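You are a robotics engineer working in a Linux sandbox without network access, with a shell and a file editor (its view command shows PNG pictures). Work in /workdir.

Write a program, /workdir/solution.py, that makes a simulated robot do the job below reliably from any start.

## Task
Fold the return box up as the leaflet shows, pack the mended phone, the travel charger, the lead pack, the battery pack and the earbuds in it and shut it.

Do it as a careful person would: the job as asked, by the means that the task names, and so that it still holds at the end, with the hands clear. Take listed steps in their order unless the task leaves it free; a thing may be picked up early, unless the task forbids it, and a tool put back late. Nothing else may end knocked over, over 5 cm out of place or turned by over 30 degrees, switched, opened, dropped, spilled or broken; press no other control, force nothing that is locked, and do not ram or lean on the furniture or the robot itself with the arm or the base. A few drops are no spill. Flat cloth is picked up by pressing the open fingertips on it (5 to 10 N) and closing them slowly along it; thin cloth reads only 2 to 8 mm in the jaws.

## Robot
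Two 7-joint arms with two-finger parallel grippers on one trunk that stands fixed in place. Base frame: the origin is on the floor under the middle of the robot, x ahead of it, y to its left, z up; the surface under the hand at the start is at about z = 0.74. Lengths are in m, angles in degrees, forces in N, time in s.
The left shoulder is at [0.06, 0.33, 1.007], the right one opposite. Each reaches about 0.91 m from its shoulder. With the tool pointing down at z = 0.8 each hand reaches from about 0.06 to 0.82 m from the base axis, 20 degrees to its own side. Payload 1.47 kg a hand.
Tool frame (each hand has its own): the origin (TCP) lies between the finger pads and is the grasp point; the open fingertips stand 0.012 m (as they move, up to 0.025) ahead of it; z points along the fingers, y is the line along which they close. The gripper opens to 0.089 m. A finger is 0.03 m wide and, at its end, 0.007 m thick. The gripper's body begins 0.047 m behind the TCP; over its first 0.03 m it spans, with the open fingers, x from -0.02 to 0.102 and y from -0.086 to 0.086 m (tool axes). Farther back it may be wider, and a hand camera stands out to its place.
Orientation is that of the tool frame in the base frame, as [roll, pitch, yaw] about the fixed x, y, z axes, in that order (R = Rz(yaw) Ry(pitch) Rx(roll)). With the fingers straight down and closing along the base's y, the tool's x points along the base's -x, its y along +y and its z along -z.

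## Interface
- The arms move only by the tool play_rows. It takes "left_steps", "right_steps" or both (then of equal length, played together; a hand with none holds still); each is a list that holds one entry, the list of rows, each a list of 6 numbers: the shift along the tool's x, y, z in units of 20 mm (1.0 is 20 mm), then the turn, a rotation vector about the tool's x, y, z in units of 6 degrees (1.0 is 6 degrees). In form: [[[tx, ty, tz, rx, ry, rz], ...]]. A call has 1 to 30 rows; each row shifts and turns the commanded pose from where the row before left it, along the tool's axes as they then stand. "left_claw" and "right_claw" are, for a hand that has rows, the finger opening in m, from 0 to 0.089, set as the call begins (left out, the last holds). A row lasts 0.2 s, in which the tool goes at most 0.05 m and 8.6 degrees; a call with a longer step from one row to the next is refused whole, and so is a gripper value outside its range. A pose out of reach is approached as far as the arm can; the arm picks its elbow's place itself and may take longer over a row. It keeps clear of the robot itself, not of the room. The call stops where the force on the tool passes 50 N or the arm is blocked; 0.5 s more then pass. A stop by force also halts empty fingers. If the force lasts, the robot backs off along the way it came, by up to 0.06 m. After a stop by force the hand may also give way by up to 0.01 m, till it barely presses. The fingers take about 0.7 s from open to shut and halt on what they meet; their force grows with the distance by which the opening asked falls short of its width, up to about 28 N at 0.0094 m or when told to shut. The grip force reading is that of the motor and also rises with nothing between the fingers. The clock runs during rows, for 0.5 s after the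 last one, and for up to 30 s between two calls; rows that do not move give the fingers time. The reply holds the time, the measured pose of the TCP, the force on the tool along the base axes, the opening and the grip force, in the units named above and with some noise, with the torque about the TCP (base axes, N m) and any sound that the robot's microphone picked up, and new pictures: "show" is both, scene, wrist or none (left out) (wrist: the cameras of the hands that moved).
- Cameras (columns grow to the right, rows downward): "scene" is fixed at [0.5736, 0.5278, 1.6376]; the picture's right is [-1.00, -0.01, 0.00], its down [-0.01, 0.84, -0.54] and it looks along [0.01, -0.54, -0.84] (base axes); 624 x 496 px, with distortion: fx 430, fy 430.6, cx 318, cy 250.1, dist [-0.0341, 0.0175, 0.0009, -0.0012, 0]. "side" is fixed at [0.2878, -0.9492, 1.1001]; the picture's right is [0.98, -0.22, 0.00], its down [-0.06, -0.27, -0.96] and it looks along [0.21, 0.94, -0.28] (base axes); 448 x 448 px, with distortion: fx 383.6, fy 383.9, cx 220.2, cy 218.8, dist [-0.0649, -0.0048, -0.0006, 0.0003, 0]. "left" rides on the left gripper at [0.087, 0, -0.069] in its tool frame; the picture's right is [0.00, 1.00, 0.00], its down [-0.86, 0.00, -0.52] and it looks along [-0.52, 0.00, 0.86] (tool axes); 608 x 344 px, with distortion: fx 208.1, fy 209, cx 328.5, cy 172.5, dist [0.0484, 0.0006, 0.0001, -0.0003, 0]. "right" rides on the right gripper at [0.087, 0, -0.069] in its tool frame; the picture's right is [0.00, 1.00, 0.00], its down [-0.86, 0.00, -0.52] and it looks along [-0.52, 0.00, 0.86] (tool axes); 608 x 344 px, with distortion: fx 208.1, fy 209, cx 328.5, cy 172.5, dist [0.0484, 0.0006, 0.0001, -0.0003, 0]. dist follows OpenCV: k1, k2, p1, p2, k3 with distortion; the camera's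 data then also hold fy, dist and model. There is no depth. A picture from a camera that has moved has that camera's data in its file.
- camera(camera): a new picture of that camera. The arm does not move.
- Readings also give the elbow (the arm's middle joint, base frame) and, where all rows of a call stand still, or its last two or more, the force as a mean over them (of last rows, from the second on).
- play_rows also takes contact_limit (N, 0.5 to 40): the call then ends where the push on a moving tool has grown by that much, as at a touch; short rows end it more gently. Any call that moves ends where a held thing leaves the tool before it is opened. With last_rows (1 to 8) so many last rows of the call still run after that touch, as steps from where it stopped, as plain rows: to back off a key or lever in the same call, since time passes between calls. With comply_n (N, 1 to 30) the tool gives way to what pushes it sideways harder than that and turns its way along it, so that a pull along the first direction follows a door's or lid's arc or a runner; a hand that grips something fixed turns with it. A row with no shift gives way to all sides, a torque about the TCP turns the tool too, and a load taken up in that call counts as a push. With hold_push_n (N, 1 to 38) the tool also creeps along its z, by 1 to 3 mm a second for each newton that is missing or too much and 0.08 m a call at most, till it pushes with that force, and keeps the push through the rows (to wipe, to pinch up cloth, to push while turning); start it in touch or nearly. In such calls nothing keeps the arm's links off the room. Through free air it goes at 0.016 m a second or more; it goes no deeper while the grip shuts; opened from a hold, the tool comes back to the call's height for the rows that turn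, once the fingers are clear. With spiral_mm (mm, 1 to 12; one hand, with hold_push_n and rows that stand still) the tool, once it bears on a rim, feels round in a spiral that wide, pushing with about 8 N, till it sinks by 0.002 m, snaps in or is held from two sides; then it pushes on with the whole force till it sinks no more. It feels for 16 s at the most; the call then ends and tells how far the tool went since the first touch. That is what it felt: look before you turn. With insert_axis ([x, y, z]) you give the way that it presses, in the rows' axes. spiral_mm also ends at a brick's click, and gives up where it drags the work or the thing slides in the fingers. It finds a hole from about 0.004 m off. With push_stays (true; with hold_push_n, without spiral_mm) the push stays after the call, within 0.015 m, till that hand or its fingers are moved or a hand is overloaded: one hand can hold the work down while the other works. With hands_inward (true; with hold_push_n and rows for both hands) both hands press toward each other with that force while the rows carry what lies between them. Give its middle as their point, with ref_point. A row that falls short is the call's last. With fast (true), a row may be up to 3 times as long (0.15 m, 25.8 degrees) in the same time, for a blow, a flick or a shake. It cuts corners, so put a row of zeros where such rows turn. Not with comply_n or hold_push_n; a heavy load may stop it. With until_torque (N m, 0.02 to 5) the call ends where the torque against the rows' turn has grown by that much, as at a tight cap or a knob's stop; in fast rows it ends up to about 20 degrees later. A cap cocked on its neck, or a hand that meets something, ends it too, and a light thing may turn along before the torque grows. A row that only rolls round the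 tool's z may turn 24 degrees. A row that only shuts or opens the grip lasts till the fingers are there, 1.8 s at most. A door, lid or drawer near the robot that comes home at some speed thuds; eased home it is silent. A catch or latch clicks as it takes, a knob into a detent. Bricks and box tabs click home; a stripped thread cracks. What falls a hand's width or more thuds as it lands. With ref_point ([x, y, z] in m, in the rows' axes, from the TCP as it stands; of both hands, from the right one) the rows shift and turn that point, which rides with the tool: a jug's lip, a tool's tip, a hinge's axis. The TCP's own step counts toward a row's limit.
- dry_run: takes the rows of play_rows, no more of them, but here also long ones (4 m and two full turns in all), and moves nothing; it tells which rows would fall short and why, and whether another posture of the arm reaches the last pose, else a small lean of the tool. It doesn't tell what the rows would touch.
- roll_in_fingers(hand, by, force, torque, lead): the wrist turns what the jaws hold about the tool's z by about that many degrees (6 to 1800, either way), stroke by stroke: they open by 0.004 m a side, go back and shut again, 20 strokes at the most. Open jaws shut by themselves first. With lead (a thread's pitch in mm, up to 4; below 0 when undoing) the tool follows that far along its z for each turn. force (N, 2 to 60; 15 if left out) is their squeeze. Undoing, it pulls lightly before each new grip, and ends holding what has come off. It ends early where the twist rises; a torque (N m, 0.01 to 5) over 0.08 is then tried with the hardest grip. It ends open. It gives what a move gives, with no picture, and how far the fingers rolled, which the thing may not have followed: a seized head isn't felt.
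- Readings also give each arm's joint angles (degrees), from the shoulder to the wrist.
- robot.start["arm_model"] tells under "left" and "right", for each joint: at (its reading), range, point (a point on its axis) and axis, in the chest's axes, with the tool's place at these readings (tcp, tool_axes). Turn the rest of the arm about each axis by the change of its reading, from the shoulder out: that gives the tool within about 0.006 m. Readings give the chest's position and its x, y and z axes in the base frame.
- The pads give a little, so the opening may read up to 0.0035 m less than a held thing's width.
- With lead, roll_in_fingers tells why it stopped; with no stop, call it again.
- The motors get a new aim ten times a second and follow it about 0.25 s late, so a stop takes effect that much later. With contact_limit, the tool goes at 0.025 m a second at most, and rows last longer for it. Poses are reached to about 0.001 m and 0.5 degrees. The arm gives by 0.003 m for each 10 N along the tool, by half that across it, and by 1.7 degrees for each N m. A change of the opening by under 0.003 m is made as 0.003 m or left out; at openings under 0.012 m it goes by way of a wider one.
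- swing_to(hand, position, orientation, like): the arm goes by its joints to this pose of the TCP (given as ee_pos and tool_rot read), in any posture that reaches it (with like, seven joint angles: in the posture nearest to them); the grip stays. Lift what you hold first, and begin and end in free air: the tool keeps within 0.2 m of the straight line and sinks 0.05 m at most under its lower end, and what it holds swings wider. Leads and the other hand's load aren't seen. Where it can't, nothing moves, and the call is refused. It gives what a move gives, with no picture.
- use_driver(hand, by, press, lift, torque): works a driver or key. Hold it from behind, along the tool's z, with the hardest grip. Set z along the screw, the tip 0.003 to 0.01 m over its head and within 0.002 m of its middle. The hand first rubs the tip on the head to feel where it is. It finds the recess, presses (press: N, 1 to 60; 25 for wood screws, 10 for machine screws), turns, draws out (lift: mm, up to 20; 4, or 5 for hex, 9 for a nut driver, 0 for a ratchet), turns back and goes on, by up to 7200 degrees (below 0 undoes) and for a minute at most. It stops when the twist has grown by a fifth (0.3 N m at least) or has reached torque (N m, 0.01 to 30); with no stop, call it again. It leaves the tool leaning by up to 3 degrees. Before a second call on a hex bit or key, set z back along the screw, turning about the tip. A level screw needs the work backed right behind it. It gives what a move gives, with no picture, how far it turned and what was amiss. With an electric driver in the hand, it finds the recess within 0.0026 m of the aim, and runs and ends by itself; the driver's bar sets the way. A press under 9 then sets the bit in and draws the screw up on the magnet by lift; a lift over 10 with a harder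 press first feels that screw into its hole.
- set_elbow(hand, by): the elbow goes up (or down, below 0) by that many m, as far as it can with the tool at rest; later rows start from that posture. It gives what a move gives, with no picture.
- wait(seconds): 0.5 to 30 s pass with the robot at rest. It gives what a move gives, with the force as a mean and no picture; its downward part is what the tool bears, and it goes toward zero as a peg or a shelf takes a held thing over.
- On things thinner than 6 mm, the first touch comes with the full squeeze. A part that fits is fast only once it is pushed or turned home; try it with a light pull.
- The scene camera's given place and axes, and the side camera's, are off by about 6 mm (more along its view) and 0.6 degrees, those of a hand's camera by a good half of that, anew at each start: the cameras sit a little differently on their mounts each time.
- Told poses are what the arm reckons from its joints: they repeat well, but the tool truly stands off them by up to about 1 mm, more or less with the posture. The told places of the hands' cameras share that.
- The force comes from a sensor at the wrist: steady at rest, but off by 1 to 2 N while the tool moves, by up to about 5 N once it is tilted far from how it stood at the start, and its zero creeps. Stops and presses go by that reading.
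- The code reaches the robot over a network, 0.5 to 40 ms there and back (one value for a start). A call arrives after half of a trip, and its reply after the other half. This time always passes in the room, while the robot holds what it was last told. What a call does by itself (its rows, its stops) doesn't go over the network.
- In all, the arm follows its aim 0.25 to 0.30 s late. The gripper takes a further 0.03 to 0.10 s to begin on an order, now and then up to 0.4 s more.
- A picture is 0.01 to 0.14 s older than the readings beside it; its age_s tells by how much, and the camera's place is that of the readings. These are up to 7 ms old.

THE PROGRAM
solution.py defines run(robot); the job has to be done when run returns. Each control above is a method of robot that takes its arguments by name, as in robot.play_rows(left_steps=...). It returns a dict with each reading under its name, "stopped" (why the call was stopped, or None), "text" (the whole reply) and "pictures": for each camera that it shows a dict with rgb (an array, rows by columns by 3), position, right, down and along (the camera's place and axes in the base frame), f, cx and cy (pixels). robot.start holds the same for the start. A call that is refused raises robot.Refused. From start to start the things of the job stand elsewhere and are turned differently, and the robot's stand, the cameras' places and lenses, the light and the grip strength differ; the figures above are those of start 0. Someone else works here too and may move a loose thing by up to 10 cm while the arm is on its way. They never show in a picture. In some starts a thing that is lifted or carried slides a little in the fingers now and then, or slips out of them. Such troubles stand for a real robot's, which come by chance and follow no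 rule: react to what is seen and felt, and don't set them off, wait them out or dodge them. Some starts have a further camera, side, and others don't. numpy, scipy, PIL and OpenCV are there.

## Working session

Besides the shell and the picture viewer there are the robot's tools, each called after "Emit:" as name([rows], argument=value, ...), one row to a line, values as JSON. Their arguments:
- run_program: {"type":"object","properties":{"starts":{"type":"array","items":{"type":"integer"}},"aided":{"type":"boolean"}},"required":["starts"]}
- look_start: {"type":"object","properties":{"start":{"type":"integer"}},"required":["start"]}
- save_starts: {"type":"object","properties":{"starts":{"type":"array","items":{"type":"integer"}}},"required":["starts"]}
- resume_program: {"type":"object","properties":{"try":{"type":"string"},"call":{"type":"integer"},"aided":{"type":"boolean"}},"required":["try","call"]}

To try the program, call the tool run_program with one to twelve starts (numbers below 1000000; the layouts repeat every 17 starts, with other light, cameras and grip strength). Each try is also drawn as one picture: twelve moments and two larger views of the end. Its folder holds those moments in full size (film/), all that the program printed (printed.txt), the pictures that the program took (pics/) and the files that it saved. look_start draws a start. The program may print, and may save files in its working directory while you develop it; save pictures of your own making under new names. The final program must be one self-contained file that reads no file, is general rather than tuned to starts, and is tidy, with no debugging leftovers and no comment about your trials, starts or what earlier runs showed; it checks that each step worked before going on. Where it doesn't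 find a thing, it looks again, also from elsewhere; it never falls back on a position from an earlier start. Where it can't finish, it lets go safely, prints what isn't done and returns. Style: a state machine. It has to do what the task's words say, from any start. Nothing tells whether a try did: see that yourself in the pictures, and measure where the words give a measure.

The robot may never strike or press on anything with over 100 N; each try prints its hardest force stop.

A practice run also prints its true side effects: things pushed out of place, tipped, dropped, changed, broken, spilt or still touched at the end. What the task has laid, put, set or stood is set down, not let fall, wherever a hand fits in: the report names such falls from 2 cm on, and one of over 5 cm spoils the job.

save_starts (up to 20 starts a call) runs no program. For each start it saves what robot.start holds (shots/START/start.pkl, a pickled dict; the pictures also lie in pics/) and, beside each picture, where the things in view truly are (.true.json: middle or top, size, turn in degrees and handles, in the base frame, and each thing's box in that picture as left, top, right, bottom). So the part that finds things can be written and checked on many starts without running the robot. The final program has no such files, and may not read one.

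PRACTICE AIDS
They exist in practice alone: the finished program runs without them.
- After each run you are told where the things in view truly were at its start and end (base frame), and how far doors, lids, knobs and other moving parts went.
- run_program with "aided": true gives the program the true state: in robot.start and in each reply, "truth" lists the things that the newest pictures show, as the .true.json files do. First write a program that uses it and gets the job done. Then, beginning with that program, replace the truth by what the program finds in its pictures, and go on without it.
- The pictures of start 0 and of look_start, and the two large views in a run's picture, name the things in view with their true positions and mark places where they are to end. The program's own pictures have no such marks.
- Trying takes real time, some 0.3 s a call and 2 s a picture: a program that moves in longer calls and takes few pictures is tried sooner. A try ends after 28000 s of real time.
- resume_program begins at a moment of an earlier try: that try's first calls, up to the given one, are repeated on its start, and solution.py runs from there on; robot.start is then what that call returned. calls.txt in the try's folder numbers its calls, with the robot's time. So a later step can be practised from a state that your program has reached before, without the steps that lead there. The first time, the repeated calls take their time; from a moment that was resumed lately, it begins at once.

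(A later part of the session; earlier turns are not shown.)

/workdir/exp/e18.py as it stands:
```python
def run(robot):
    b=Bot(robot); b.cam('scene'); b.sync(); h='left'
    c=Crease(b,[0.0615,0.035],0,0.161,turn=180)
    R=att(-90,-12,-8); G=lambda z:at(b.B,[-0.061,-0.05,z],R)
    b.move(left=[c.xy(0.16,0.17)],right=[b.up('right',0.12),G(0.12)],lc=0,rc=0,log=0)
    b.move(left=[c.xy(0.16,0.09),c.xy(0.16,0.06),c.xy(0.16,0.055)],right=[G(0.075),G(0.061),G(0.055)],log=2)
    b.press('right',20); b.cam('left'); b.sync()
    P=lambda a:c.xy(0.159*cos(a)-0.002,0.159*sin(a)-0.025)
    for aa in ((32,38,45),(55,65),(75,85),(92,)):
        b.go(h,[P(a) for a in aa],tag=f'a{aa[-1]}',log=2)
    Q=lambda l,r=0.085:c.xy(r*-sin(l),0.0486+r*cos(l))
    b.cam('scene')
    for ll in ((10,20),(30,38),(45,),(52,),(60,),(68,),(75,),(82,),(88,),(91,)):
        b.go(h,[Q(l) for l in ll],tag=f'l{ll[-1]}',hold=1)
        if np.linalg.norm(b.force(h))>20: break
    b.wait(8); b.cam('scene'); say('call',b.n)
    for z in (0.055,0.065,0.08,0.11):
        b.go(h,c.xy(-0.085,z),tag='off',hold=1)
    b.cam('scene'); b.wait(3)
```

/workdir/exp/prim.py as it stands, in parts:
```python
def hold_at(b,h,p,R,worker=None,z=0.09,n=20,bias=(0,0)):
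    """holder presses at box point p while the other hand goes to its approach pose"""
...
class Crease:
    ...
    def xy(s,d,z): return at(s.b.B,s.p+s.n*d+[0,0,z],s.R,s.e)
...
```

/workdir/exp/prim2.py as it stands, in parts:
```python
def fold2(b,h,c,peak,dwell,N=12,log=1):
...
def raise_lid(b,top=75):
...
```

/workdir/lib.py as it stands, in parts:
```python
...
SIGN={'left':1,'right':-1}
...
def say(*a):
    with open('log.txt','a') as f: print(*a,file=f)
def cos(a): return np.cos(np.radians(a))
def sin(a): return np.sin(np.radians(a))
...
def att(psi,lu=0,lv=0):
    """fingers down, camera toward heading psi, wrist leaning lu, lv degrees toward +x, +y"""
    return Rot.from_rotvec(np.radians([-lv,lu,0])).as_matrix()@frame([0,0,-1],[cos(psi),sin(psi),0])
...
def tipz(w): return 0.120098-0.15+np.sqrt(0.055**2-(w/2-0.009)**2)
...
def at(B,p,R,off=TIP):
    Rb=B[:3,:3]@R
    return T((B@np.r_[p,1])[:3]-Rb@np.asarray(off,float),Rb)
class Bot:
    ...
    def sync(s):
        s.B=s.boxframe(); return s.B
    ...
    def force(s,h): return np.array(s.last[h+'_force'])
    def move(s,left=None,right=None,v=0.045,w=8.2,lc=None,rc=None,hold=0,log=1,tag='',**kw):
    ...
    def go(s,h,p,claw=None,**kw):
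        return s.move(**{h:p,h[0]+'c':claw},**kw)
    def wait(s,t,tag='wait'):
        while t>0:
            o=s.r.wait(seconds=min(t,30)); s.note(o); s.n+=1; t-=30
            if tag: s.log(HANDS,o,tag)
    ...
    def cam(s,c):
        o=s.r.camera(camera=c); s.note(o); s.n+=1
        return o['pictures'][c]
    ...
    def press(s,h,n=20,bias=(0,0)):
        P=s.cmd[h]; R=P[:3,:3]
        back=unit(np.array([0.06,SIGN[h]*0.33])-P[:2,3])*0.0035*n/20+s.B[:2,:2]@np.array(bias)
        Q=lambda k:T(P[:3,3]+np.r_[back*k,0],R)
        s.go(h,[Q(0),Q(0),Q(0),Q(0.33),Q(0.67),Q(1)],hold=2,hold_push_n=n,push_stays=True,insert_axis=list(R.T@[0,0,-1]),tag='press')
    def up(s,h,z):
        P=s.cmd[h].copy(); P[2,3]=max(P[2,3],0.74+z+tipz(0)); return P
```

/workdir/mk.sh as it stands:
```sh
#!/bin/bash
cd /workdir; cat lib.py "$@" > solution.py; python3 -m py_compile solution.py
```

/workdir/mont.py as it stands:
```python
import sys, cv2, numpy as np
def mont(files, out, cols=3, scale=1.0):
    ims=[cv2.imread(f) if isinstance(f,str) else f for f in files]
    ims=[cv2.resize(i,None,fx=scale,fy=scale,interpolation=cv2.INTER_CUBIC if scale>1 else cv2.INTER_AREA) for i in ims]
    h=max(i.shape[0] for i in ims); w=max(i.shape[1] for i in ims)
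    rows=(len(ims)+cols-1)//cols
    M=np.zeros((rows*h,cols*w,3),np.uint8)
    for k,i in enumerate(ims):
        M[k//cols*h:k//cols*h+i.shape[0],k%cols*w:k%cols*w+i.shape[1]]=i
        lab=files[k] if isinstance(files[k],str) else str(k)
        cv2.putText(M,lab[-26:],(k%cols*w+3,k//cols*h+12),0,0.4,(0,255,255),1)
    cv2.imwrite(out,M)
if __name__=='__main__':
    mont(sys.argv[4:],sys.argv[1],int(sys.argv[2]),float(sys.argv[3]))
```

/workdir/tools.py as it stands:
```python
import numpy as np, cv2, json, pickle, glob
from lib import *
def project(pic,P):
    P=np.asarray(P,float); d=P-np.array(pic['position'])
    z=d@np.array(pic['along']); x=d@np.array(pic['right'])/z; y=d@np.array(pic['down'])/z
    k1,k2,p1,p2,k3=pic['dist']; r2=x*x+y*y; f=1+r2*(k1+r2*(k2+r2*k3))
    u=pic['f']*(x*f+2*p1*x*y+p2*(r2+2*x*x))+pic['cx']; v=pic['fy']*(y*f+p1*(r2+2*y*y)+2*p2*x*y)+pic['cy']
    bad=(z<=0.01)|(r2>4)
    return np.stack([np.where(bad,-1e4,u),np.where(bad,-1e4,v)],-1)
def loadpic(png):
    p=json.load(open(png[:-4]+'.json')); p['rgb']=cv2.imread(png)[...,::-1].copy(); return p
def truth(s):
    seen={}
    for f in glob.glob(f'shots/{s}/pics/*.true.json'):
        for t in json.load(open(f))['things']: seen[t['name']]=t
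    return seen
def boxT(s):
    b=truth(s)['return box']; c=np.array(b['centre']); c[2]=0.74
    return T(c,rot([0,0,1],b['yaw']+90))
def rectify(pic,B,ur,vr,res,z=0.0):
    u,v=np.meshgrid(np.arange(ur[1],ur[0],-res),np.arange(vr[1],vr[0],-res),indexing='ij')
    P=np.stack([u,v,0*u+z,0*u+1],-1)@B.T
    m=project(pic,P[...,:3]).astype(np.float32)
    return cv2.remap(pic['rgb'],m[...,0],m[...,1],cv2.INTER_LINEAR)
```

```bash
cd /workdir && ls runs/031_start11/film runs/031_start11/pics && python3 mont.py v/a.png 2 1.0 runs/031_start11/film/11_*.png runs/030_start11/film/07_*.png
```

```text
runs/031_start11/film:
00_274s.png
01_274s.png
02_276s.png
03_276s.png
04_276s.png
05_276s.png
06_289s.png
07_289s.png
08_301s.png
09_301s.png
10_302s.png
11_302s.png

runs/031_start11/pics:
181_left.json
181_left.png
181_right.json
181_right.png
181_scene.json
181_scene.png
182_scene.json
182_scene.png
186_left.json
186_left.png
191_scene.json
191_scene.png
196_scene.json
196_scene.png
```

View /workdir/v/a.png

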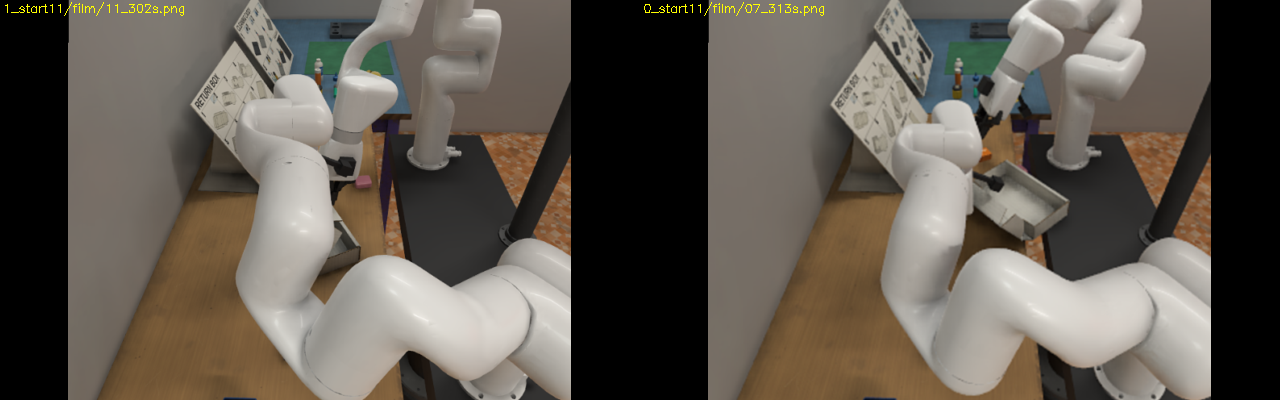

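```bash
cd /workdir && sed -i 's/c=Crease(b,\[0.0615,0.035\],0,0.161,turn=180)/c=Crease(b,[0.0615,0.05],0,0.161,turn=90)/; s/R=att(-90,-12,-8); G=lambda z:at(b.B,\[-0.061,-0.05,z\],R)/R=att(170,-4,-8); G=lambda z:at(b.B,[-0.074,-0.06,z],R)/; s/if np.linalg.norm(b.force(h))>20: break/if np.linalg.norm(b.force(h))>15 and ll[-1]<85: return/' exp/e18.py && ./mk.sh exp/prim.py exp/prim2.py exp/e18.py
```

```text
(no output)
```

Emit:
resume_program(try="028_start11", call=142, aided=true)

```text
start 11: the program ran to its end; ended at 321 s after 29 calls; force stops 0; side effects: px box roll is still touched; px box lid is still touched; picture: runs/032_start11/film.png
truly, at the start (base frame, m): return box middle [0.382, 0.005, 0.741], turned -69.0 degrees; mended phone middle [0.39, 0.286, 0.748], turned 107.0 degrees; return box inside top [0.383, 0.006, 0.743], turned -69.0 degrees; travel charger middle [0.274, 0.201, 0.751], turned -164.0 degrees; lead pack middle [0.33, -0.325, 0.75], turned -154.0 degrees; battery pack middle [0.458, -0.26, 0.748], turned -18.0 degrees; earbuds middle [0.264, -0.198, 0.751], turned 10.0 degrees; return box left side middle [0.334, 0.132, 0.741], turned to 0.0 degrees (shut 90.0, open 0.0); return box left back ear middle [0.414, 0.162, 0.741], turned to 0.0 degrees (shut 90.0, open 0.0); return box right front ear middle [0.347, -0.152, 0.741], turned to -0.0 degrees (shut 90.0, open 0.0); return box leaflet middle [0.615, -0.365, 0.873], turned -92.0 degrees; return box back wall middle [0.461, 0.035, 0.741], turned to -0.0 degrees (shut 90.0, open 0.0); return box right side middle [0.429, -0.121, 0.741], turned to 0.0 degrees (shut 90.0, open 0.0); return box left front ear middle [0.252, 0.101, 0.741],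 turned to -0.0 degrees (shut 90.0, open 0.0); return box front wall middle [0.302, -0.024, 0.741], turned to -0.0 degrees (shut 90.0, open 0.0); return box left lid wing middle [0.495, 0.181, 0.741], turned to 0.0 degrees (shut 90.0, open 0.0)
truly, at the end (base frame, m): return box middle [0.397, 0.001, 0.742], turned -72.0 degrees; mended phone middle [0.39, 0.286, 0.748], turned 107.0 degrees; return box inside top [0.398, 0.002, 0.743], turned -72.0 degrees; travel charger middle [0.274, 0.201, 0.751], turned -164.0 degrees; lead pack middle [0.33, -0.325, 0.75], turned -154.0 degrees; battery pack middle [0.458, -0.26, 0.748], turned -18.0 degrees; earbuds middle [0.264, -0.198, 0.751], turned 10.0 degrees; return box lid flap middle [0.365, -0.009, 0.835], turned to 100.2 degrees (shut 90.0, open 0.0); return box wall top middle [0.341, -0.017, 0.789], turned to 85.4 degrees (shut 90.0, open 0.0); return box front wall middle [0.338, -0.018, 0.765], turned to 89.4 degrees (shut 90.0, open 0.0); return box inner wall middle [0.345, -0.016, 0.766], turned to 93.7 degrees (shut 90.0, open 0.0); return box lid middle [0.417, 0.008, 0.82], turned to 63.1 degrees (shut 90.0, open 0.0); return box left lid wing middle [0.372, 0.106, 0.808], turned to 89.9 degrees (shut 90.0, open 0.0); return box right lid wing middle [0.438, -0.097, 0.808], turned to 93.5 degrees (shut 90.0, open 0.0); return box right side middle [0.431, -0.105, 0.765], turned to 89.3 degrees (shut 90.0, open 0.0); return box left side middle [0.362, 0.108, 0.765], turned to 89.3 degrees (shut 90.0, open 0.0)
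truly, parts that move: return box left side turns from 90 (shut) to 0 (open) degrees: 0 at the start, 0 to 89.3 on the way, 89.3 at the end; return box left back ear turns from 90 (shut) to 0 (open) degrees: 0 at the start, 0 to 90 on the way, 90 at the end; return box right front ear turns from 90 (shut) to 0 (open) degrees: -0 at the start, -0 to 90.6 on the way, 89.6 at the end; return box back wall turns from 90 (shut) to 0 (open) degrees: -0 at the start, -0 to 63.5 on the way, 63.5 at the end; return box right side turns from 90 (shut) to 0 (open) degrees: 0 at the start, 0 to 89.3 on the way, 89.3 at the end; return box left front ear turns from 90 (shut) to 0 (open) degrees: -0 at the start, -0 to -0 on the way, -0 at the end; return box front wall turns from 90 (shut) to 0 (open) degrees: -0 at the start, -0 to 90.5 on the way, 89.4 at the end; return box left lid wing turns from 90 (shut) to 0 (open) degrees: 0 at the start, 0 to 89.9 on the way, 89.9 at the end
```

```bash
cd /workdir && cat runs/032_start11/log.txt | cut -c1-220; tail -3 runs/032_start11/calls.txt
```

```text
#4 287s  L(228,50,54.2) F(0,0,-0) R(-74,-60,55.2) F(-0,-0,-0) | WT85 IW94 RBE83 FW89 RS89 RFE90 LLW90 LF100 box(0,0,0,t0)
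#5 290s press R(-74,-60,49.0) F(-1,-0,20) | WT85 IW94 RBE83 FW89 RS89 RFE90 LLW90 LF100 box(0,0,0,t0)
#7 291s a45 L(178,50,87.0) F(1,0,-0) R(-74,-60,49.0) F(-2,-1,21) | WT85 IW94 RBE86 FW90 RS89 RFE90 LLW90 LF101 L3 box(-1,0,1,t0)
#8 292s a65 L(133,49,119.7) F(1,1,-0) R(-74,-60,48.9) F(-3,-1,21) | WT85 IW94 FW90 RS89 BW64 RFE90 LLW90 LF101 L6 box(-1,0,1,t1)
#9 293s a85 L(80,49,133.4) F(2,-0,-0) R(-75,-60,48.8) F(-3,-2,21) | WT85 IW94 FW90 RS89 RFE91 LLW90 LBE89 LF101 L8 box(-1,0,1,t2)
#10 294s a92 L(61,49,134.5) F(2,0,-0) R(-75,-60,48.8) F(-3,-2,21) | WT85 IW94 FW90 RS89 RFE90 LLW90 LF101 L7 RLW94 box(-1,0,1,t2)
#12 295s l20 L(39,49,129.5) F(2,-0,0) | WT85 IW94 FW90 RS89 RFE90 LLW90 LF101 L19 RLW94 box(-1,0,1,t2)
#13 296s l38 L(16,49,116.2) F(2,-0,0) | WT85 IW94 FW90 RS89 RFE90 LLW90 LF101 L36 RLW94 box(-1,0,1,t2)
#14 297s l45 L(8,49,109.4) F(2,0,1) | WT85 IW94 FW90 RS89 RFE90 LLW90 LF101 L42 RLW94 box(-1,0,1,t2)
#15 298s l52 L(2,49,102.2) F(2,-1,1) | WT85 IW94 FW90 RS89 RFE90 LLW90 LF101 L49 RLW94 box(-1,0,1,t1)
#16 299s l60 L(-5,49,91.7) F(2,0,1) | WT85 IW94 FW90 RS89 RFE90 LLW90 LF101 L58 RLW94 box(-1,0,1,t1)
#17 300s l68 L(-11,49,80.6) F(2,-0,1) | WT85 IW94 FW90 RFE90 LLW90 LF100 L67 RLW94 LS89 box(-1,0,1,t0)
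#18 301s l75 L(-14,49,71.8) F(0,1,1) | WT85 IW94 FW90 RFE90 LLW90 LF100 L74 RLW94 LS89 box(-1,0,1,t0)
#19 302s l82 L(-16,49,61.6) F(1,-0,1) | WT85 IW94 FW89 RFE90 LLW90 LF100 L81 RLW94 LS89 box(-1,0,1,t0)
#20 303s l88 L(-17,48,52.2) F(0,0,1) | WT85 IW94 FW89 RFE90 LLW90 LBE90 LF100 L88 LS89 box(-1,0,1,t0)
#21 304s l91 L(-17,48,48.4) F(1,0,2) | WT85 IW94 FW89 RFE90 LLW90 LBE90 LF100 L91 LS89 box(-1,0,1,t0)
#22 312s wait L(-17,48,48.0) F(1,0,1) R(-74,-60,49.0) F(-2,-0,20) | WT85 IW94 FW89 RFE90 LLW90 LBE90 LF100 L91 LS89 box(-1,0,1,t0)
call 23
#24 313s off L(-17,49,55.3) F(1,-0,0) | WT85 IW94 FW89 RFE90 LLW90 LF100 L86 RLW94 LS89 box(-1,0,1,t0)
#25 315s off L(-17,49,65.0) F(0,-0,0) | WT85 IW94 FW89 RFE90 LLW90 LF100 L82 RLW94 LS89 box(-1,0,1,t0)
#26 316s off L(-17,50,79.9) F(0,0,0) | WT85 IW94 FW89 RFE90 LLW90 LF100 L75 RLW94 LS89 box(-1,0,1,t0)
#27 317s off L(-17,50,110.2) F(0,0,-0) | WT85 IW94 FW89 RS89 RFE90 LLW90 LF100 L63 RLW94 box(-1,0,1,t0)
#29 320s wait L(-17,50,110.2) F(1,-0,-0) R(-74,-60,49.0) F(-2,-0,20) | WT85 IW94 FW89 RS89 RFE90 LLW90 LF100 L63 RLW94 box(-1,0,1,t0)
169 317.0 s play_rows
170 317.0 s camera
171 320.5 s wait
```

```bash
cd /workdir && cat >> exp/prim2.py <<'EOF'
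PLACES={'mended phone':('left',0.022,0.0,90,0),'travel charger':('left',-0.0225,0.029,0,0),'earbuds':('right',-0.0225,-0.028,0,0),
        'lead pack':('right',0.003,-0.078,-90,0),'battery pack':('right',0.002,0.077,-90,0)}
def yaw_of(B): return np.degrees(np.arctan2(B[1,0],B[0,0]))
def pack(b,name):
    h,u,v,psi,_=PLACES[name]; t=b.truth[name]; W=np.eye(4); W[2,3]=0.74
    w=t['size'][0]; H=t['size'][2]; g=H-0.011
    target=psi+yaw_of(b.B)
    p=(t['yaw']+90-target+90)%180-90+target
    G=lambda z:at(W,[t['centre'][0],t['centre'][1],z],att(p),[0,0,tipz(w)])
    b.go(h,[b.up(h,0.09),G(0.09),G(0.04),G(g+0.006),G(g)],claw=min(0.088,w+0.02),log=0)
    b.go(h,G(g),claw=0,hold=4,tag='grip '+name)
    Q=lambda z:at(b.B,[u,v,z],att(psi),[0,0,tipz(w)])
    b.go(h,[G(g+0.06),Q(g+0.06),Q(g+0.03),Q(g+0.012),Q(g+0.006),Q(g+0.0035)],hold=2,tag='set')
    b.go(h,b.cmd[h],claw=w+0.005,hold=2,tag='open')
    b.go(h,[Q(0.09),at(b.B,[0,SIGN[h]*0.22,0.14],att(0))],log=0)
def shut(b):
    h='left'
    c=Crease(b,[0.0615,0.035],0,0.161,turn=90)
    R=att(175-max(0,yaw_of(b.B)-10),-22,-6); e=np.array([-0.0147,0,tipz(0)])
    G=lambda u,z:at(b.B,[u,-0.03,z],R,e)
    b.move(left=[b.up(h,0.19),c.xy(0.15,0.19)],right=[b.up('right',0.12),G(-0.075,0.12)],lc=0,rc=0,log=0)
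    b.move(left=[c.xy(0.15,0.1),c.xy(0.14,0.08)],right=[G(-0.075,0.04),G(-0.0635,0.04)],log=2)
    b.cam('left')
    P=lambda a:c.xy(0.159*cos(a)-0.002,0.159*sin(a)-0.025)
    for aa in ((45,55,65),(75,85),(92,)):
        b.go(h,[P(a) for a in aa],tag=f'a{aa[-1]}',log=2)
    Q=lambda l,r:c.xy(-r*sin(l)+0.0014*cos(l),0.0486+r*cos(l)+0.0014*sin(l))
    b.cam('scene')
    for ll in (((10,0.08),(20,0.075)),((30,0.068),(40,0.06)),((48,0.055),),((56,0.05),),((64,0.046),)):
        b.go(h,[Q(*l) for l in ll],tag=f'l{ll[-1]}',hold=1,log=2)
        if np.linalg.norm(b.force(h))>15: return
    say('call',b.n); b.cam('right')
    A=lambda a,r=0.03:G(-0.038+r*cos(a)-0.0014*sin(a)*-1*-1*0-0.0014*abs(sin(a)),0.1015+r*sin(a))
    b.go('right',[G(-0.09,0.05),G(-0.095,0.10),A(185,0.033)],log=2)
    for aa in ((200,212),(224,236),(246,254)):
        b.go('right',[A(a) for a in aa],tag=f'f{aa[-1]}',log=2,hold=1)
    b.go('right',[G(-0.047,0.068)],log=2)
    for l,z in ((68,0.062),(72,0.058),(76,0.058)):
        b.move(left=Q(l+2,0.046),right=G(-0.047,z),tag=f'l{l}',log=2,hold=1)
    say('call',b.n)
    b.go('right',[G(-0.06,0.062),G(-0.09,0.08)],log=2)
    for l in (82,88,93,97):
        b.go(h,Q(l,0.046),tag=f'l{l}',hold=1)
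        if np.linalg.norm(b.force(h))>25: break
    b.wait(8); b.cam('scene'); say('call',b.n)
    for z in (0.055,0.065,0.11):
        b.go(h,c.xy(-0.046,z),tag='off',hold=1)
    b.cam('left'); b.wait(5)
EOF
cat > exp/e19.py <<'EOF'
def run(robot):
    b=Bot(robot); b.cam('scene'); b.sync()
    c=Crease(b,[0.2214,0.01],0,0.039,turn=90)
    b.go('left',c.xy(0.045,0.09),log=0)
    hold_at(b,'right',[0.125,0.0],att(-90,-25,0),c.xy(0.045,0.03),n=30,bias=(0.002,0))
    b.cam('left')
    fold2(b,'left',c,110,0,N=14)
    b.move(left=b.up('left',0.07),right=b.up('right',0.09),log=2); say('call',b.n)
    raise_lid(b,84); say('call',b.n)
    b.move(left=at(b.B,[0,0.22,0.17],att(0)),right=at(b.B,[0,-0.22,0.14],att(0)),show='both',log=0); b.sync()
    for n in PLACES: pack(b,n)
    b.cam('scene'); b.sync(); say('call',b.n)
    for n in PLACES: say(n,np.linalg.inv(b.B)@np.r_[b.truth[n]['centre'],1])
    shut(b)
EOF
./mk.sh exp/prim.py exp/prim2.py exp/e19.py; python3 -c "
from tools import *
for n,t in truth(11).items():
    if 'moves' not in t: print(t)
" | cut -c1-150
```

```text
{'name': 'return box', 'centre': [0.382, 0.005, 0.741], 'size': [0.223, 0.123, 0.003], 'yaw': -69.0, 'tilt': 0, 'foot_top_z': [0.74, 0.743], 'box': [2
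{'name': 'mended phone', 'centre': [0.39, 0.286, 0.748], 'size': [0.044, 0.098, 0.016], 'yaw': 107.0, 'tilt': 0, 'foot_top_z': [0.74, 0.756], 'box': [
{'name': 'return box inside', 'top': [0.383, 0.006, 0.743], 'size': [0.196, 0.086], 'yaw': -69.0}
{'name': 'travel charger', 'centre': [0.274, 0.201, 0.751], 'size': [0.042, 0.036, 0.023], 'yaw': -164.0, 'tilt': 0, 'foot_top_z': [0.74, 0.763], 'box
{'name': 'lead pack', 'centre': [0.33, -0.325, 0.75], 'size': [0.068, 0.038, 0.02], 'yaw': -154.0, 'tilt': 0, 'foot_top_z': [0.74, 0.76], 'box': [30, 
{'name': 'battery pack', 'centre': [0.458, -0.26, 0.748], 'size': [0.058, 0.04, 0.017], 'yaw': -18.0, 'tilt': 0, 'foot_top_z': [0.74, 0.757], 'box': [
{'name': 'earbuds', 'centre': [0.264, -0.198, 0.751], 'size': [0.048, 0.038, 0.022], 'yaw': 10.0, 'tilt': 0, 'foot_top_z': [0.74, 0.762], 'box': [106,
{'name': 'return box leaflet', 'centre': [0.615, -0.365, 0.873], 'size': [0.42, 0.193, 0.265], 'yaw': -92.0, 'tilt': 0, 'foot_top_z': [0.74, 1.005], '
```

Emit:
resume_program(try="023_start11", call=111, aided=true)

```text
start 11: the program ran to its end; ended at 387 s after 89 calls; force stops 0; side effects: px box lid is still touched; picture: runs/033_start11/film.png
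truly, at the start (base frame, m): return box middle [0.382, 0.005, 0.741], turned -69.0 degrees; mended phone middle [0.39, 0.286, 0.748], turned 107.0 degrees; return box inside top [0.383, 0.006, 0.743], turned -69.0 degrees; travel charger middle [0.274, 0.201, 0.751], turned -164.0 degrees; lead pack middle [0.33, -0.325, 0.75], turned -154.0 degrees; battery pack middle [0.458, -0.26, 0.748], turned -18.0 degrees; earbuds middle [0.264, -0.198, 0.751], turned 10.0 degrees; return box left side middle [0.334, 0.132, 0.741], turned to 0.0 degrees (shut 90.0, open 0.0); return box left back ear middle [0.414, 0.162, 0.741], turned to 0.0 degrees (shut 90.0, open 0.0); return box right front ear middle [0.347, -0.152, 0.741], turned to -0.0 degrees (shut 90.0, open 0.0); return box leaflet middle [0.615, -0.365, 0.873], turned -92.0 degrees; return box back wall middle [0.461, 0.035, 0.741], turned to -0.0 degrees (shut 90.0, open 0.0); return box right side middle [0.429, -0.121, 0.741], turned to 0.0 degrees (shut 90.0, open 0.0); return box left front ear middle [0.252, 0.101, 0.741], turned to -0.0 degrees (shut 90.0, open 0.0); return box front wall middle [0.302, -0.024, 0.741], turned to -0.0 degrees (shut 90.0, open 0.0); return box left lid wing middle [0.495, 0.181, 0.741], turned to 0.0 degrees (shut 90.0, open 0.0)
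truly, at the end (base frame, m): return box middle [0.394, -0.001, 0.741], turned -68.0 degrees; mended phone middle [0.415, 0.007, 0.751], turned -159.0 degrees; travel charger middle [0.363, 0.021, 0.754], turned 111.0 degrees; lead pack middle [0.422, -0.075, 0.753], turned -159.0 degrees; battery pack middle [0.363, 0.073, 0.751], turned 21.0 degrees; earbuds middle [0.384, -0.037, 0.754], turned -69.0 degrees; return box lid middle [0.43, 0.014, 0.829], turned to 58.4 degrees (shut 90.0, open 0.0); return box lid flap middle [0.378, -0.007, 0.875], turned to 40.6 degrees (shut 90.0, open 0.0); return box wall top middle [0.339, -0.022, 0.789], turned to 85.0 degrees (shut 90.0, open 0.0); return box front wall middle [0.336, -0.023, 0.765], turned to 89.4 degrees (shut 90.0, open 0.0); return box inner wall middle [0.343, -0.021, 0.766], turned to 94.1 degrees (shut 90.0, open 0.0); return box left lid wing middle [0.377, 0.108, 0.82], turned to 90.1 degrees (shut 90.0, open 0.0); return box back wall middle [0.458, 0.025, 0.764], turned to 72.2 degrees (shut 90.0, open 0.0); return box left back ear middle [0.417, 0.1, 0.765], turned to 88.2 degrees (shut 90.0, open 0.0); return box left front ear middle [0.309, 0.055, 0.765], turned to 89.6 degrees (shut 90.0, open 0.0); return box left side middle [0.353, 0.103, 0.765], turned to 89.3 degrees (shut 90.0, open 0.0)
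truly, parts that move: return box left side turns from 90 (shut) to 0 (open) degrees: 0 at the start, 0 to 90.2 on the way, 89.3 at the end; return box left back ear turns from 90 (shut) to 0 (open) degrees: 0 at the start, 0 to 90.1 on the way, 88.2 at the end; return box right front ear turns from 90 (shut) to 0 (open) degrees: -0 at the start, -0 to 89.6 on the way, 89.6 at the end; return box back wall turns from 90 (shut) to 0 (open) degrees: -0 at the start, -0.2 to 90.6 on the way, 72.2 at the end; return box right side turns from 90 (shut) to 0 (open) degrees: 0 at the start, 0 to 90.2 on the way, 89 at the end; return box left front ear turns from 90 (shut) to 0 (open) degrees: -0 at the start, -0 to 89.6 on the way, 89.6 at the end; return box front wall turns from 90 (shut) to 0 (open) degrees: -0 at the start, -0 to 89.4 on the way, 89.4 at the end; return box left lid wing turns from 90 (shut) to 0 (open) degrees: 0 at the start, 0 to 94.3 on the way, 90.1 at the end
```

```bash
cd /workdir && cat runs/033_start11/log.txt | cut -c1-200; tail -3 runs/033_start11/calls.txt
```

```text
#4 229s press R(127,1,2.9) F(-7,0,30) | LLW94 RLW94 LBE83 RBE80 LS90 RS90 box(2,0,0,t0)
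#8 233s e0 L(266,10,1.9) F(10,-1,-1) | LLW94 RLW94 LF3 LBE83 RBE80 LS90 RS90 box(0,0,0,t0)
#9 234s e1 L(266,10,3.2) F(12,-1,-0) | LLW94 RLW94 LF5 LBE83 RBE80 LS90 RS90 box(0,0,0,t0)
#10 235s e2 L(265,10,3.4) F(14,-2,-1) | LLW94 RLW94 LF5 LBE83 RBE80 LS90 RS90 box(0,0,0,t0)
#11 236s e3 L(265,10,3.5) F(14,-1,-1) | LLW94 RLW94 LF5 LBE83 RBE80 LS90 RS90 box(0,0,0,t0)
off [-11.6892  -2.0239  -0.5   ]
#12 238s s1 L(257,10,24.3) F(10,1,2) | LLW94 RLW94 LF40 LBE83 RBE80 LS90 RS90 box(0,0,0,t0)
#13 239s release L(272,10,2.0) F(1,-0,-0) | LLW94 RLW94 LF15 LBE83 RBE80 LS90 RS90 box(0,0,0,t0)
#14 241s s2 L(257,10,25.3) F(9,-1,3) | LLW94 RLW94 LF54 LBE83 RBE80 LS90 RS90 box(0,0,0,t0)
#15 242s 82 L(239,10,34.4) F(6,1,4) | LLW94 RLW94 LF75 LBE83 RBE80 LS90 RS90 box(0,0,0,t0)
#16 244s peak L(222,10,32.0) F(4,1,3) | LLW94 RLW94 LF103 LBE83 RBE80 LS90 RS90 box(0,0,0,t0)
#17 245s rest L(246,9,57.0) F(0,0,-0) | LLW94 RLW94 LF53 LBE83 RBE80 LS90 RS90 box(0,0,0,t0)
#18 246s  L(247,10,69.8) F(0,-0,-1) R(122,-2,73.5) F(-0,-1,-0) | LLW94 RLW94 LF53 LBE83 RBE80 LS90 RS90 box(-2,-1,0,t0)
call 18
#20 252s press R(16,-22,6.1) F(-0,1,14) | LLW94 LBE83 RBE80 RS90 WT85 IW94 FW89 box(-1,-2,0,t0)
#22 255s pinch L(168,107,5.9) F(1,3,-0) w2.8 | LLW90 LBE83 RBE80 RS90 WT85 IW94 FW89 box(0,-0,0,t0)
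#23 256s a24 L(158,107,47.3) F(3,2,-5) w2.8 | LLW90 L3 LBE83 BW22 RBE81 RS89 WT85 IW94 FW89 box(0,-0,0,t0)
#24 258s a48 L(130,107,83.3) F(2,1,-4) w2.8 | LLW90 L2 LBE86 BW47 RBE86 RS89 WT85 IW94 FW89 box(-0,-1,0,t0)
#25 259s a84.0 L(69,106,107.9) F(2,2,2) w2.8 | LLW90 LBE89 BW81 RBE89 LS89 RS89 WT85 IW94 FW89 box(-0,-1,0,t0)
#26 262s wait L(69,106,107.9) F(3,2,2) w2.8 R(16,-21,6.0) F(-2,-0,15) | LLW90 LBE89 BW81 RBE89 LS89 RS89 WT85 IW94 FW89 box(-0,-1,0,t0)
#27 264s back L(137,107,76.0) F(1,3,0) w3.1 | LLW90 L1 LBE85 BW41 RBE85 RS89 WT85 IW94 FW89 box(-0,-1,0,t0)
#28 265s open L(138,106,76.1) F(0,0,-1) w30.1 | LLW90 L1 LBE85 BW38 RBE84 RS89 WT85 IW94 FW89 box(-0,-1,0,t0)
#29 267s  L(100,129,168.7) F(0,-0,-0) w30.1 R(14,-21,84.3) F(-0,-0,-0) | LLW90 L1 BW37 RBE84 RS89 WT85 IW94 FW89 RFE90 box(-2,-2,0,t0)
call 29
#32 275s grip mended phone L(76,276,4.8) F(0,0,-0) w44.0 | LLW90 RLW94 LBE85 RBE84 LS89 RS89 box(0,0,0,t0)
#33 279s set L(23,-0,8.3) F(0,-0,-1) w44.0 | L1 LBE85 BW37 RBE84 LS89 RS89 WT85 IW94 FW89 box(0,0,0,t0)
#34 280s open L(23,-0,9.0) F(0,0,-0) w49.3 | L1 LBE85 BW37 RBE84 LS89 RS89 WT85 IW94 FW89 box(0,0,0,t0)
#37 289s grip travel charger L(-59,229,11.6) F(-0,0,-0) w41.8 | RLW94 LBE85 RBE84 LS89 RS89 WT85 IW94 FW89 box(0,0,0,t0)
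#38 294s set L(-21,30,14.7) F(0,0,-1) w41.8 | L1 LBE85 BW37 RBE84 LS89 RS89 WT85 IW94 FW89 box(0,0,0,t0)
#39 295s open L(-21,30,15.3) F(0,0,-0) w46.8 | L1 LBE85 BW37 RBE84 LS89 RS89 WT85 IW94 FW89 box(0,0,0,t0)
#42 303s grip earbuds R(-190,-154,6.8) F(-1,0,-0) w48.0 | LLW90 LBE85 BW37 RBE84 LS89 RS89 WT85 IW94 FW89 box(0,0,0,t0)
#43 308s set R(-25,-30,9.7) F(-2,-1,6) w48.0 | L1 LBE85 BW37 RBE84 LS89 RS89 WT85 IW94 FW89 box(0,0,0,t0)
#44 310s open R(-25,-30,10.5) F(-0,-0,0) w52.7 | L1 LBE85 BW37 RBE84 LS89 RS89 WT85 IW94 FW89 box(0,0,0,t0)
#47 317s grip lead pack R(-164,-293,5.4) F(-0,-0,-0) w67.3 | LLW90 L1 LBE85 BW37 LS89 RS89 WT85 IW94 FW89 box(0,0,0,t0)
#48 321s set R(-0,-80,8.3) F(-1,-1,5) w67.3 | RLW94 L1 BW37 RBE84 LS89 RS89 WT85 IW94 FW89 box(0,0,0,t0)
#49 322s open R(-0,-80,10.0) F(-0,-0,-0) w73.2 | RLW94 L1 BW37 RBE84 LS89 RS89 WT85 IW94 FW89 box(0,0,0,t0)
#52 333s grip battery pack R(-23,-268,0.6) F(-0,0,-0) w58.0 | LLW90 RLW94 LBE85 RBE84 LS89 RS89 WT85 IW94 box(0,0,0,t0)
#53 336s set R(-2,75,3.3) F(-1,-0,3) w58.0 | LLW90 L1 LBE85 BW37 RBE84 LS89 WT85 IW94 FW89 box(0,0,0,t0)
#54 338s open R(-2,74,3.5) F(-0,0,-0) w62.9 | LLW90 L1 LBE85 BW37 RBE84 LS89 WT85 IW94 FW89 box(0,0,0,t0)
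call 56
mended phone [ 0.0228 -0.0007  0.011   1.    ]
travel charger [-0.0217  0.0317  0.014   1.    ]
earbuds [-0.0217 -0.03    0.014   1.    ]
lead pack [ 0.0001 -0.0784  0.013   1.    ]
battery pack [-0.0017  0.08    0.011   1.    ]
#58 348s  L(208,35,78.9) F(1,1,-0) R(-81,-29,29.0) F(-0,-0,-0) | LLW90 RLW94 LF65 RBE84 RS89 WT85 IW94 FW89 box(-3,-0,1,t0)
#60 349s a65 L(134,34,120.5) F(2,-0,3) R(-82,-30,27.8) F(-3,-1,-1) | LLW90 RLW94 L7 LF62 BW61 RS89 WT85 IW94 FW89 box(-6,-0,2,t0)
#61 350s a85 L(80,35,132.2) F(1,0,-1) R(-81,-29,28.7) F(-1,-0,-1) | LLW90 L7 LF53 LBE89 BW82 RS89 WT85 IW94 FW89 box(-4,0,3,t0)
#62 352s a92 L(61,35,133.6) F(1,0,-1) R(-81,-29,28.8) F(-1,-0,-0) | LLW90 L7 LF53 LBE90 BW89 RS89 WT85 IW94 FW89 box(-5,1,4,t0)
#64 353s l(20, 0.075) L(45,35,120.0) F(2,-0,2) R(-81,-29,28.8) F(-1,-0,-0) | LLW90 L16 LF53 LBE90 BW91 RS89 WT85 IW94 FW89 box(-5,1,4,t0)
#65 354s l(40, 0.06) L(32,35,96.0) F(2,0,2) R(-81,-29,28.9) F(-1,-0,-0) | LLW90 L33 LF52 LBE90 BW90 RS89 WT85 IW94 FW89 box(-5,1,4,t0)
#66 355s l(48, 0.055) L(29,35,87.4) F(2,-1,2) R(-81,-29,28.9) F(-1,-0,-0) | LLW90 L40 LF52 LBE90 BW90 LS89 WT85 IW94 FW89 box(-5,1,5,t0)
#67 356s l(56, 0.05) L(28,34,79.0) F(1,-0,3) R(-81,-29,28.9) F(-0,-0,-0) | LLW90 L46 LF52 LBE90 BW90 LS89 WT85 IW94 FW89 box(-5,1,5,t0)
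#68 357s l(64, 0.046) L(28,34,71.8) F(1,0,4) R(-81,-29,28.9) F(-0,-0,-0) | LLW90 L54 LF52 LBE90 BW90 LS89 WT85 IW94 FW89 box(-5,1,5,t0)
call 68
#70 358s  L(28,34,71.5) F(1,0,3) R(-88,-29,87.2) F(-0,0,-0) | LLW90 L54 LF52 LBE90 BW90 LS89 WT85 IW94 FW89 box(-5,1,5,t0)
#71 359s f212 L(28,34,71.5) F(1,-0,4) R(-81,-29,74.4) F(-1,-0,-0) | LLW90 L54 LF52 LBE90 BW90 LS89 WT85 IW94 FW89 box(-5,1,5,t0)
#72 360s f236 L(29,34,71.5) F(1,0,3) R(-73,-29,65.9) F(-1,0,-0) | LLW90 L54 LF52 LBE90 BW90 LS89 WT85 IW94 FW89 box(-5,1,5,t0)
#73 362s f254 L(30,34,72.3) F(3,0,5) R(-65,-29,61.1) F(-3,0,-0) | LLW90 RLW94 L52 LF68 LBE90 BW90 WT85 IW94 FW89 box(-5,1,5,t0)
#74 362s  L(29,34,72.1) F(3,0,5) R(-64,-29,57.0) F(-3,-0,-0) | LLW90 RLW94 L52 LF72 LBE90 BW90 WT85 IW94 FW89 box(-5,1,5,t0)
#75 363s l68 L(29,34,70.5) F(3,1,10) R(-65,-29,50.0) F(-4,-0,-1) | LLW90 RLW94 L55 LF73 LBE90 BW90 WT85 IW94 FW89 box(-5,1,5,t0)
#76 364s l72 L(29,34,69.6) F(4,3,15) R(-66,-29,48.6) F(-6,-2,5) | LLW90 RLW94 L58 LF72 LBE89 BW88 WT85 IW94 FW89 box(-5,1,5,t0)
#77 365s l76 L(30,34,68.9) F(5,5,20) R(-66,-29,48.6) F(-7,-2,4) | LLW90 RLW94 L60 LF70 LBE89 BW87 WT85 IW94 FW89 box(-5,1,5,t0)
call 77
#78 366s  L(24,34,60.9) F(1,-1,3) R(-106,-28,69.4) F(-1,-0,-0) | LLW90 L71 LF40 LBE90 BW90 LS89 WT85 IW94 FW89 box(-5,1,5,t0)
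#79 367s l82 L(23,34,57.9) F(-0,-1,4) | LLW90 L76 LF40 LBE90 BW90 LS89 WT85 IW94 FW89 box(-5,1,5,t0)
#80 368s l88 L(22,34,52.7) F(-1,-1,3) | LLW90 L84 LF40 LBE90 BW90 LS89 WT85 IW94 FW89 box(-5,1,5,t0)
#81 369s l93 L(23,33,52.2) F(-2,2,12) | LLW90 L86 LF35 LBE90 BW90 LS89 WT85 IW94 FW89 box(-5,1,5,t0)
#82 370s l97 L(24,34,51.5) F(-2,4,18) | LLW90 L88 LF24 LBE89 BW88 LS89 WT85 IW94 FW89 box(-5,1,5,t0)
#83 378s wait L(24,33,51.5) F(-1,3,17) R(-107,-28,69.0) F(-0,-0,-0) | LLW90 L88 LF24 LBE89 BW88 LS89 WT85 IW94 FW89 box(-4,0,5,t0)
call 84
#85 379s off L(22,35,54.9) F(0,-1,1) | LLW90 L82 LF40 LBE90 BW89 LS89 WT85 IW94 FW89 box(-4,0,5,t0)
#86 380s off L(23,36,65.2) F(1,1,1) | LLW90 L72 LF40 LBE89 BW87 LS89 WT85 IW94 FW89 box(-4,0,5,t0)
#87 381s off L(23,35,109.7) F(1,-0,-0) | LLW90 L58 LF41 LBE88 BW72 LS89 WT85 IW94 FW89 box(-4,0,5,t0)
#89 387s wait L(23,35,109.8) F(1,0,-0) R(-107,-28,68.9) F(-0,-0,-0) | LLW90 L58 LF41 LBE88 BW72 LS89 WT85 IW94 FW89 LFE90 box(-4,0,5,t0)
198 381.3 s play_rows
199 381.3 s camera
200 386.8 s wait
```

```bash
cd /workdir && cat > exp/shut.py <<'EOF'
def shut(b):
    h='left'; VL=0.02
    RL=lambda lv:att(20-yaw_of(b.B)*0,0,lv); eL=np.array([-0.0147,0,tipz(0)])
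    Lp=lambda u,z,lv=0:at(b.B,[u,VL,z],att(0,0,lv),eL)
    psi=180
    G=lambda u,z,lu,w=0.07:at(b.B,[u,0.0,z],att(psi,lu,0),[-0.0147,0,tipz(w)])
    b.move(left=[b.up(h,0.19),Lp(0.2,0.19)],right=[b.up('right',0.12),G(-0.075,0.12,-22)],lc=0,rc=0.07,log=0)
    b.move(left=[Lp(0.2,0.1),Lp(0.195,0.075)],right=[G(-0.075,0.04,-22),G(-0.0635,0.04,-22)],log=2)
    b.cam('left')
    P=lambda a:Lp(0.0615+0.159*cos(a)-0.002,0.159*sin(a)-0.025)
    for aa in ((40,50,60),(70,80,90)):
        b.go(h,[P(a) for a in aa],tag=f'a{aa[-1]}',log=2)
    Q=lambda l,r,lv=25:Lp(0.0615-r*sin(l)+0.0014*cos(l),0.0486+r*cos(l)+0.0014*sin(l),lv)
    b.cam('scene')
    for ll in (((10,0.08,5),(20,0.075,10)),((30,0.068,15),(40,0.06,20)),((50,0.055),(58,0.05),(64,0.05))):
        b.go(h,[Q(*l) for l in ll],tag=f'l{ll[-1]}',hold=1,log=2)
        if np.linalg.norm(b.force(h))>15: return
    say('call',b.n); b.cam('right')
    b.go('right',[G(-0.09,0.045,-22),G(-0.092,0.095,0),G(-0.08,0.095,0)],log=2)
    for aa in (((-0.072,0.09),(-0.067,0.076)),((-0.06,0.065),(-0.053,0.057)),((-0.046,0.0535),)):
        b.go('right',[G(*a,0) for a in aa],tag=f'f{aa[-1]}',log=2,hold=1)
        if np.linalg.norm(b.force('right'))>20: return
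    b.cam('right')
    for l,u in ((72,-0.046),(80,-0.048),(87,-0.052)):
        b.move(left=Q(l,0.05),right=G(u,0.0535,0),tag=f'l{l}',log=2,hold=1)
        if np.linalg.norm(b.force(h))>25: return
    say('call',b.n)
    b.go('right',[G(-0.06,0.056,0),G(-0.06,0.085,0),G(-0.038,0.085,0),G(-0.038,0.056,0)],log=2)
    b.press('right',12)
    b.go(h,Lp(0.0,0.1,25),log=2)
    b.wait(6); b.cam('scene'); say('call',b.n)
    b.go('right',b.up('right',0.12),show='both')
    b.wait(5); b.wait(20)
def run(robot):
    b=Bot(robot); b.cam('scene'); b.sync()
    shut(b)
EOF
./mk.sh exp/prim.py exp/prim2.py exp/shut.py; sed -n 165,169p runs/033_start11/calls.txt
```

```text
165 337.7 s play_rows
166 340.8 s play_rows
167 340.8 s camera
168 346.1 s play_rows
169 348.0 s play_rows
```

Emit:
resume_program(try="033_start11", call=167, aided=true)

```text
start 11: the program ran to its end; ended at 400 s after 27 calls; force stops 0; side effects: px box lid is still touched; picture: runs/034_start11/film.png
truly, at the start (base frame, m): return box middle [0.382, 0.005, 0.741], turned -69.0 degrees; mended phone middle [0.39, 0.286, 0.748], turned 107.0 degrees; return box inside top [0.383, 0.006, 0.743], turned -69.0 degrees; travel charger middle [0.274, 0.201, 0.751], turned -164.0 degrees; lead pack middle [0.33, -0.325, 0.75], turned -154.0 degrees; battery pack middle [0.458, -0.26, 0.748], turned -18.0 degrees; earbuds middle [0.264, -0.198, 0.751], turned 10.0 degrees; return box left side middle [0.334, 0.132, 0.741], turned to 0.0 degrees (shut 90.0, open 0.0); return box left back ear middle [0.414, 0.162, 0.741], turned to 0.0 degrees (shut 90.0, open 0.0); return box right front ear middle [0.347, -0.152, 0.741], turned to -0.0 degrees (shut 90.0, open 0.0);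 return box leaflet middle [0.615, -0.365, 0.873], turned -92.0 degrees; return box back wall middle [0.461, 0.035, 0.741], turned to -0.0 degrees (shut 90.0, open 0.0); return box right side middle [0.429, -0.121, 0.741], turned to 0.0 degrees (shut 90.0, open 0.0); return box left front ear middle [0.252, 0.101, 0.741], turned to -0.0 degrees (shut 90.0, open 0.0); return box front wall middle [0.302, -0.024, 0.741], turned to -0.0 degrees (shut 90.0, open 0.0); return box left lid wing middle [0.495, 0.181, 0.741], turned to 0.0 degrees (shut 90.0, open 0.0)
truly, at the end (base frame, m): return box middle [0.416, 0.006, 0.741], turned -73.0 degrees; mended phone middle [0.437, 0.011, 0.751], turned -163.0 degrees; return box inside top [0.418, 0.007, 0.743], turned -73.0 degrees; travel charger middle [0.385, 0.03, 0.754], turned 107.0 degrees; lead pack middle [0.437, -0.07, 0.753], turned -164.0 degrees; battery pack middle [0.39, 0.081, 0.751], turned 16.0 degrees; earbuds middle [0.402, -0.029, 0.754], turned -73.0 degrees; return box lid flap middle [0.367, -0.009, 0.843], turned to 27.7 degrees (shut 90.0, open 0.0); return box lid middle [0.432, 0.011, 0.815], turned to 67.7 degrees (shut 90.0, open 0.0); return box wall top middle [0.36, -0.011, 0.789], turned to 85.1 degrees (shut 90.0, open 0.0); return box left lid wing middle [0.391, 0.11, 0.802], turned to 90.1 degrees (shut 90.0, open 0.0); return box inner wall middle [0.364, -0.01, 0.766], turned to 94.0 degrees (shut 90.0, open 0.0); return box front wall middle [0.357, -0.012, 0.765], turned to 89.4 degrees (shut 90.0, open 0.0); return box back wall middle [0.477, 0.025, 0.765], turned to 83.6 degrees (shut 90.0, open 0.0); return box left side middle [0.383, 0.113, 0.765], turned to 89.3 degrees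 (shut 90.0, open 0.0); return box left back ear middle [0.447, 0.105, 0.765], turned to 89.1 degrees (shut 90.0, open 0.0)
truly, parts that move: return box left side turns from 90 (shut) to 0 (open) degrees: 0 at the start, 0 to 90.2 on the way, 89.3 at the end; return box left back ear turns from 90 (shut) to 0 (open) degrees: 0 at the start, 0 to 90.1 on the way, 89.1 at the end; return box right front ear turns from 90 (shut) to 0 (open) degrees: -0 at the start, -0 to -0 on the way, -0 at the end; return box back wall turns from 90 (shut) to 0 (open) degrees: -0 at the start, -0.2 to 90.6 on the way, 83.6 at the end; return box right side turns from 90 (shut) to 0 (open) degrees: 0 at the start, 0 to 90.2 on the way, 88.9 at the end; return box left front ear turns from 90 (shut) to 0 (open) degrees: -0 at the start, -0 to -0 on the way, -0 at the end; return box front wall turns from 90 (shut) to 0 (open) degrees: -0 at the start, -0 to 89.4 on the way, 89.4 at the end; return box left lid wing turns from 90 (shut) to 0 (open) degrees: 0 at the start, 0 to 94.3 on the way, 90.1 at the end
```

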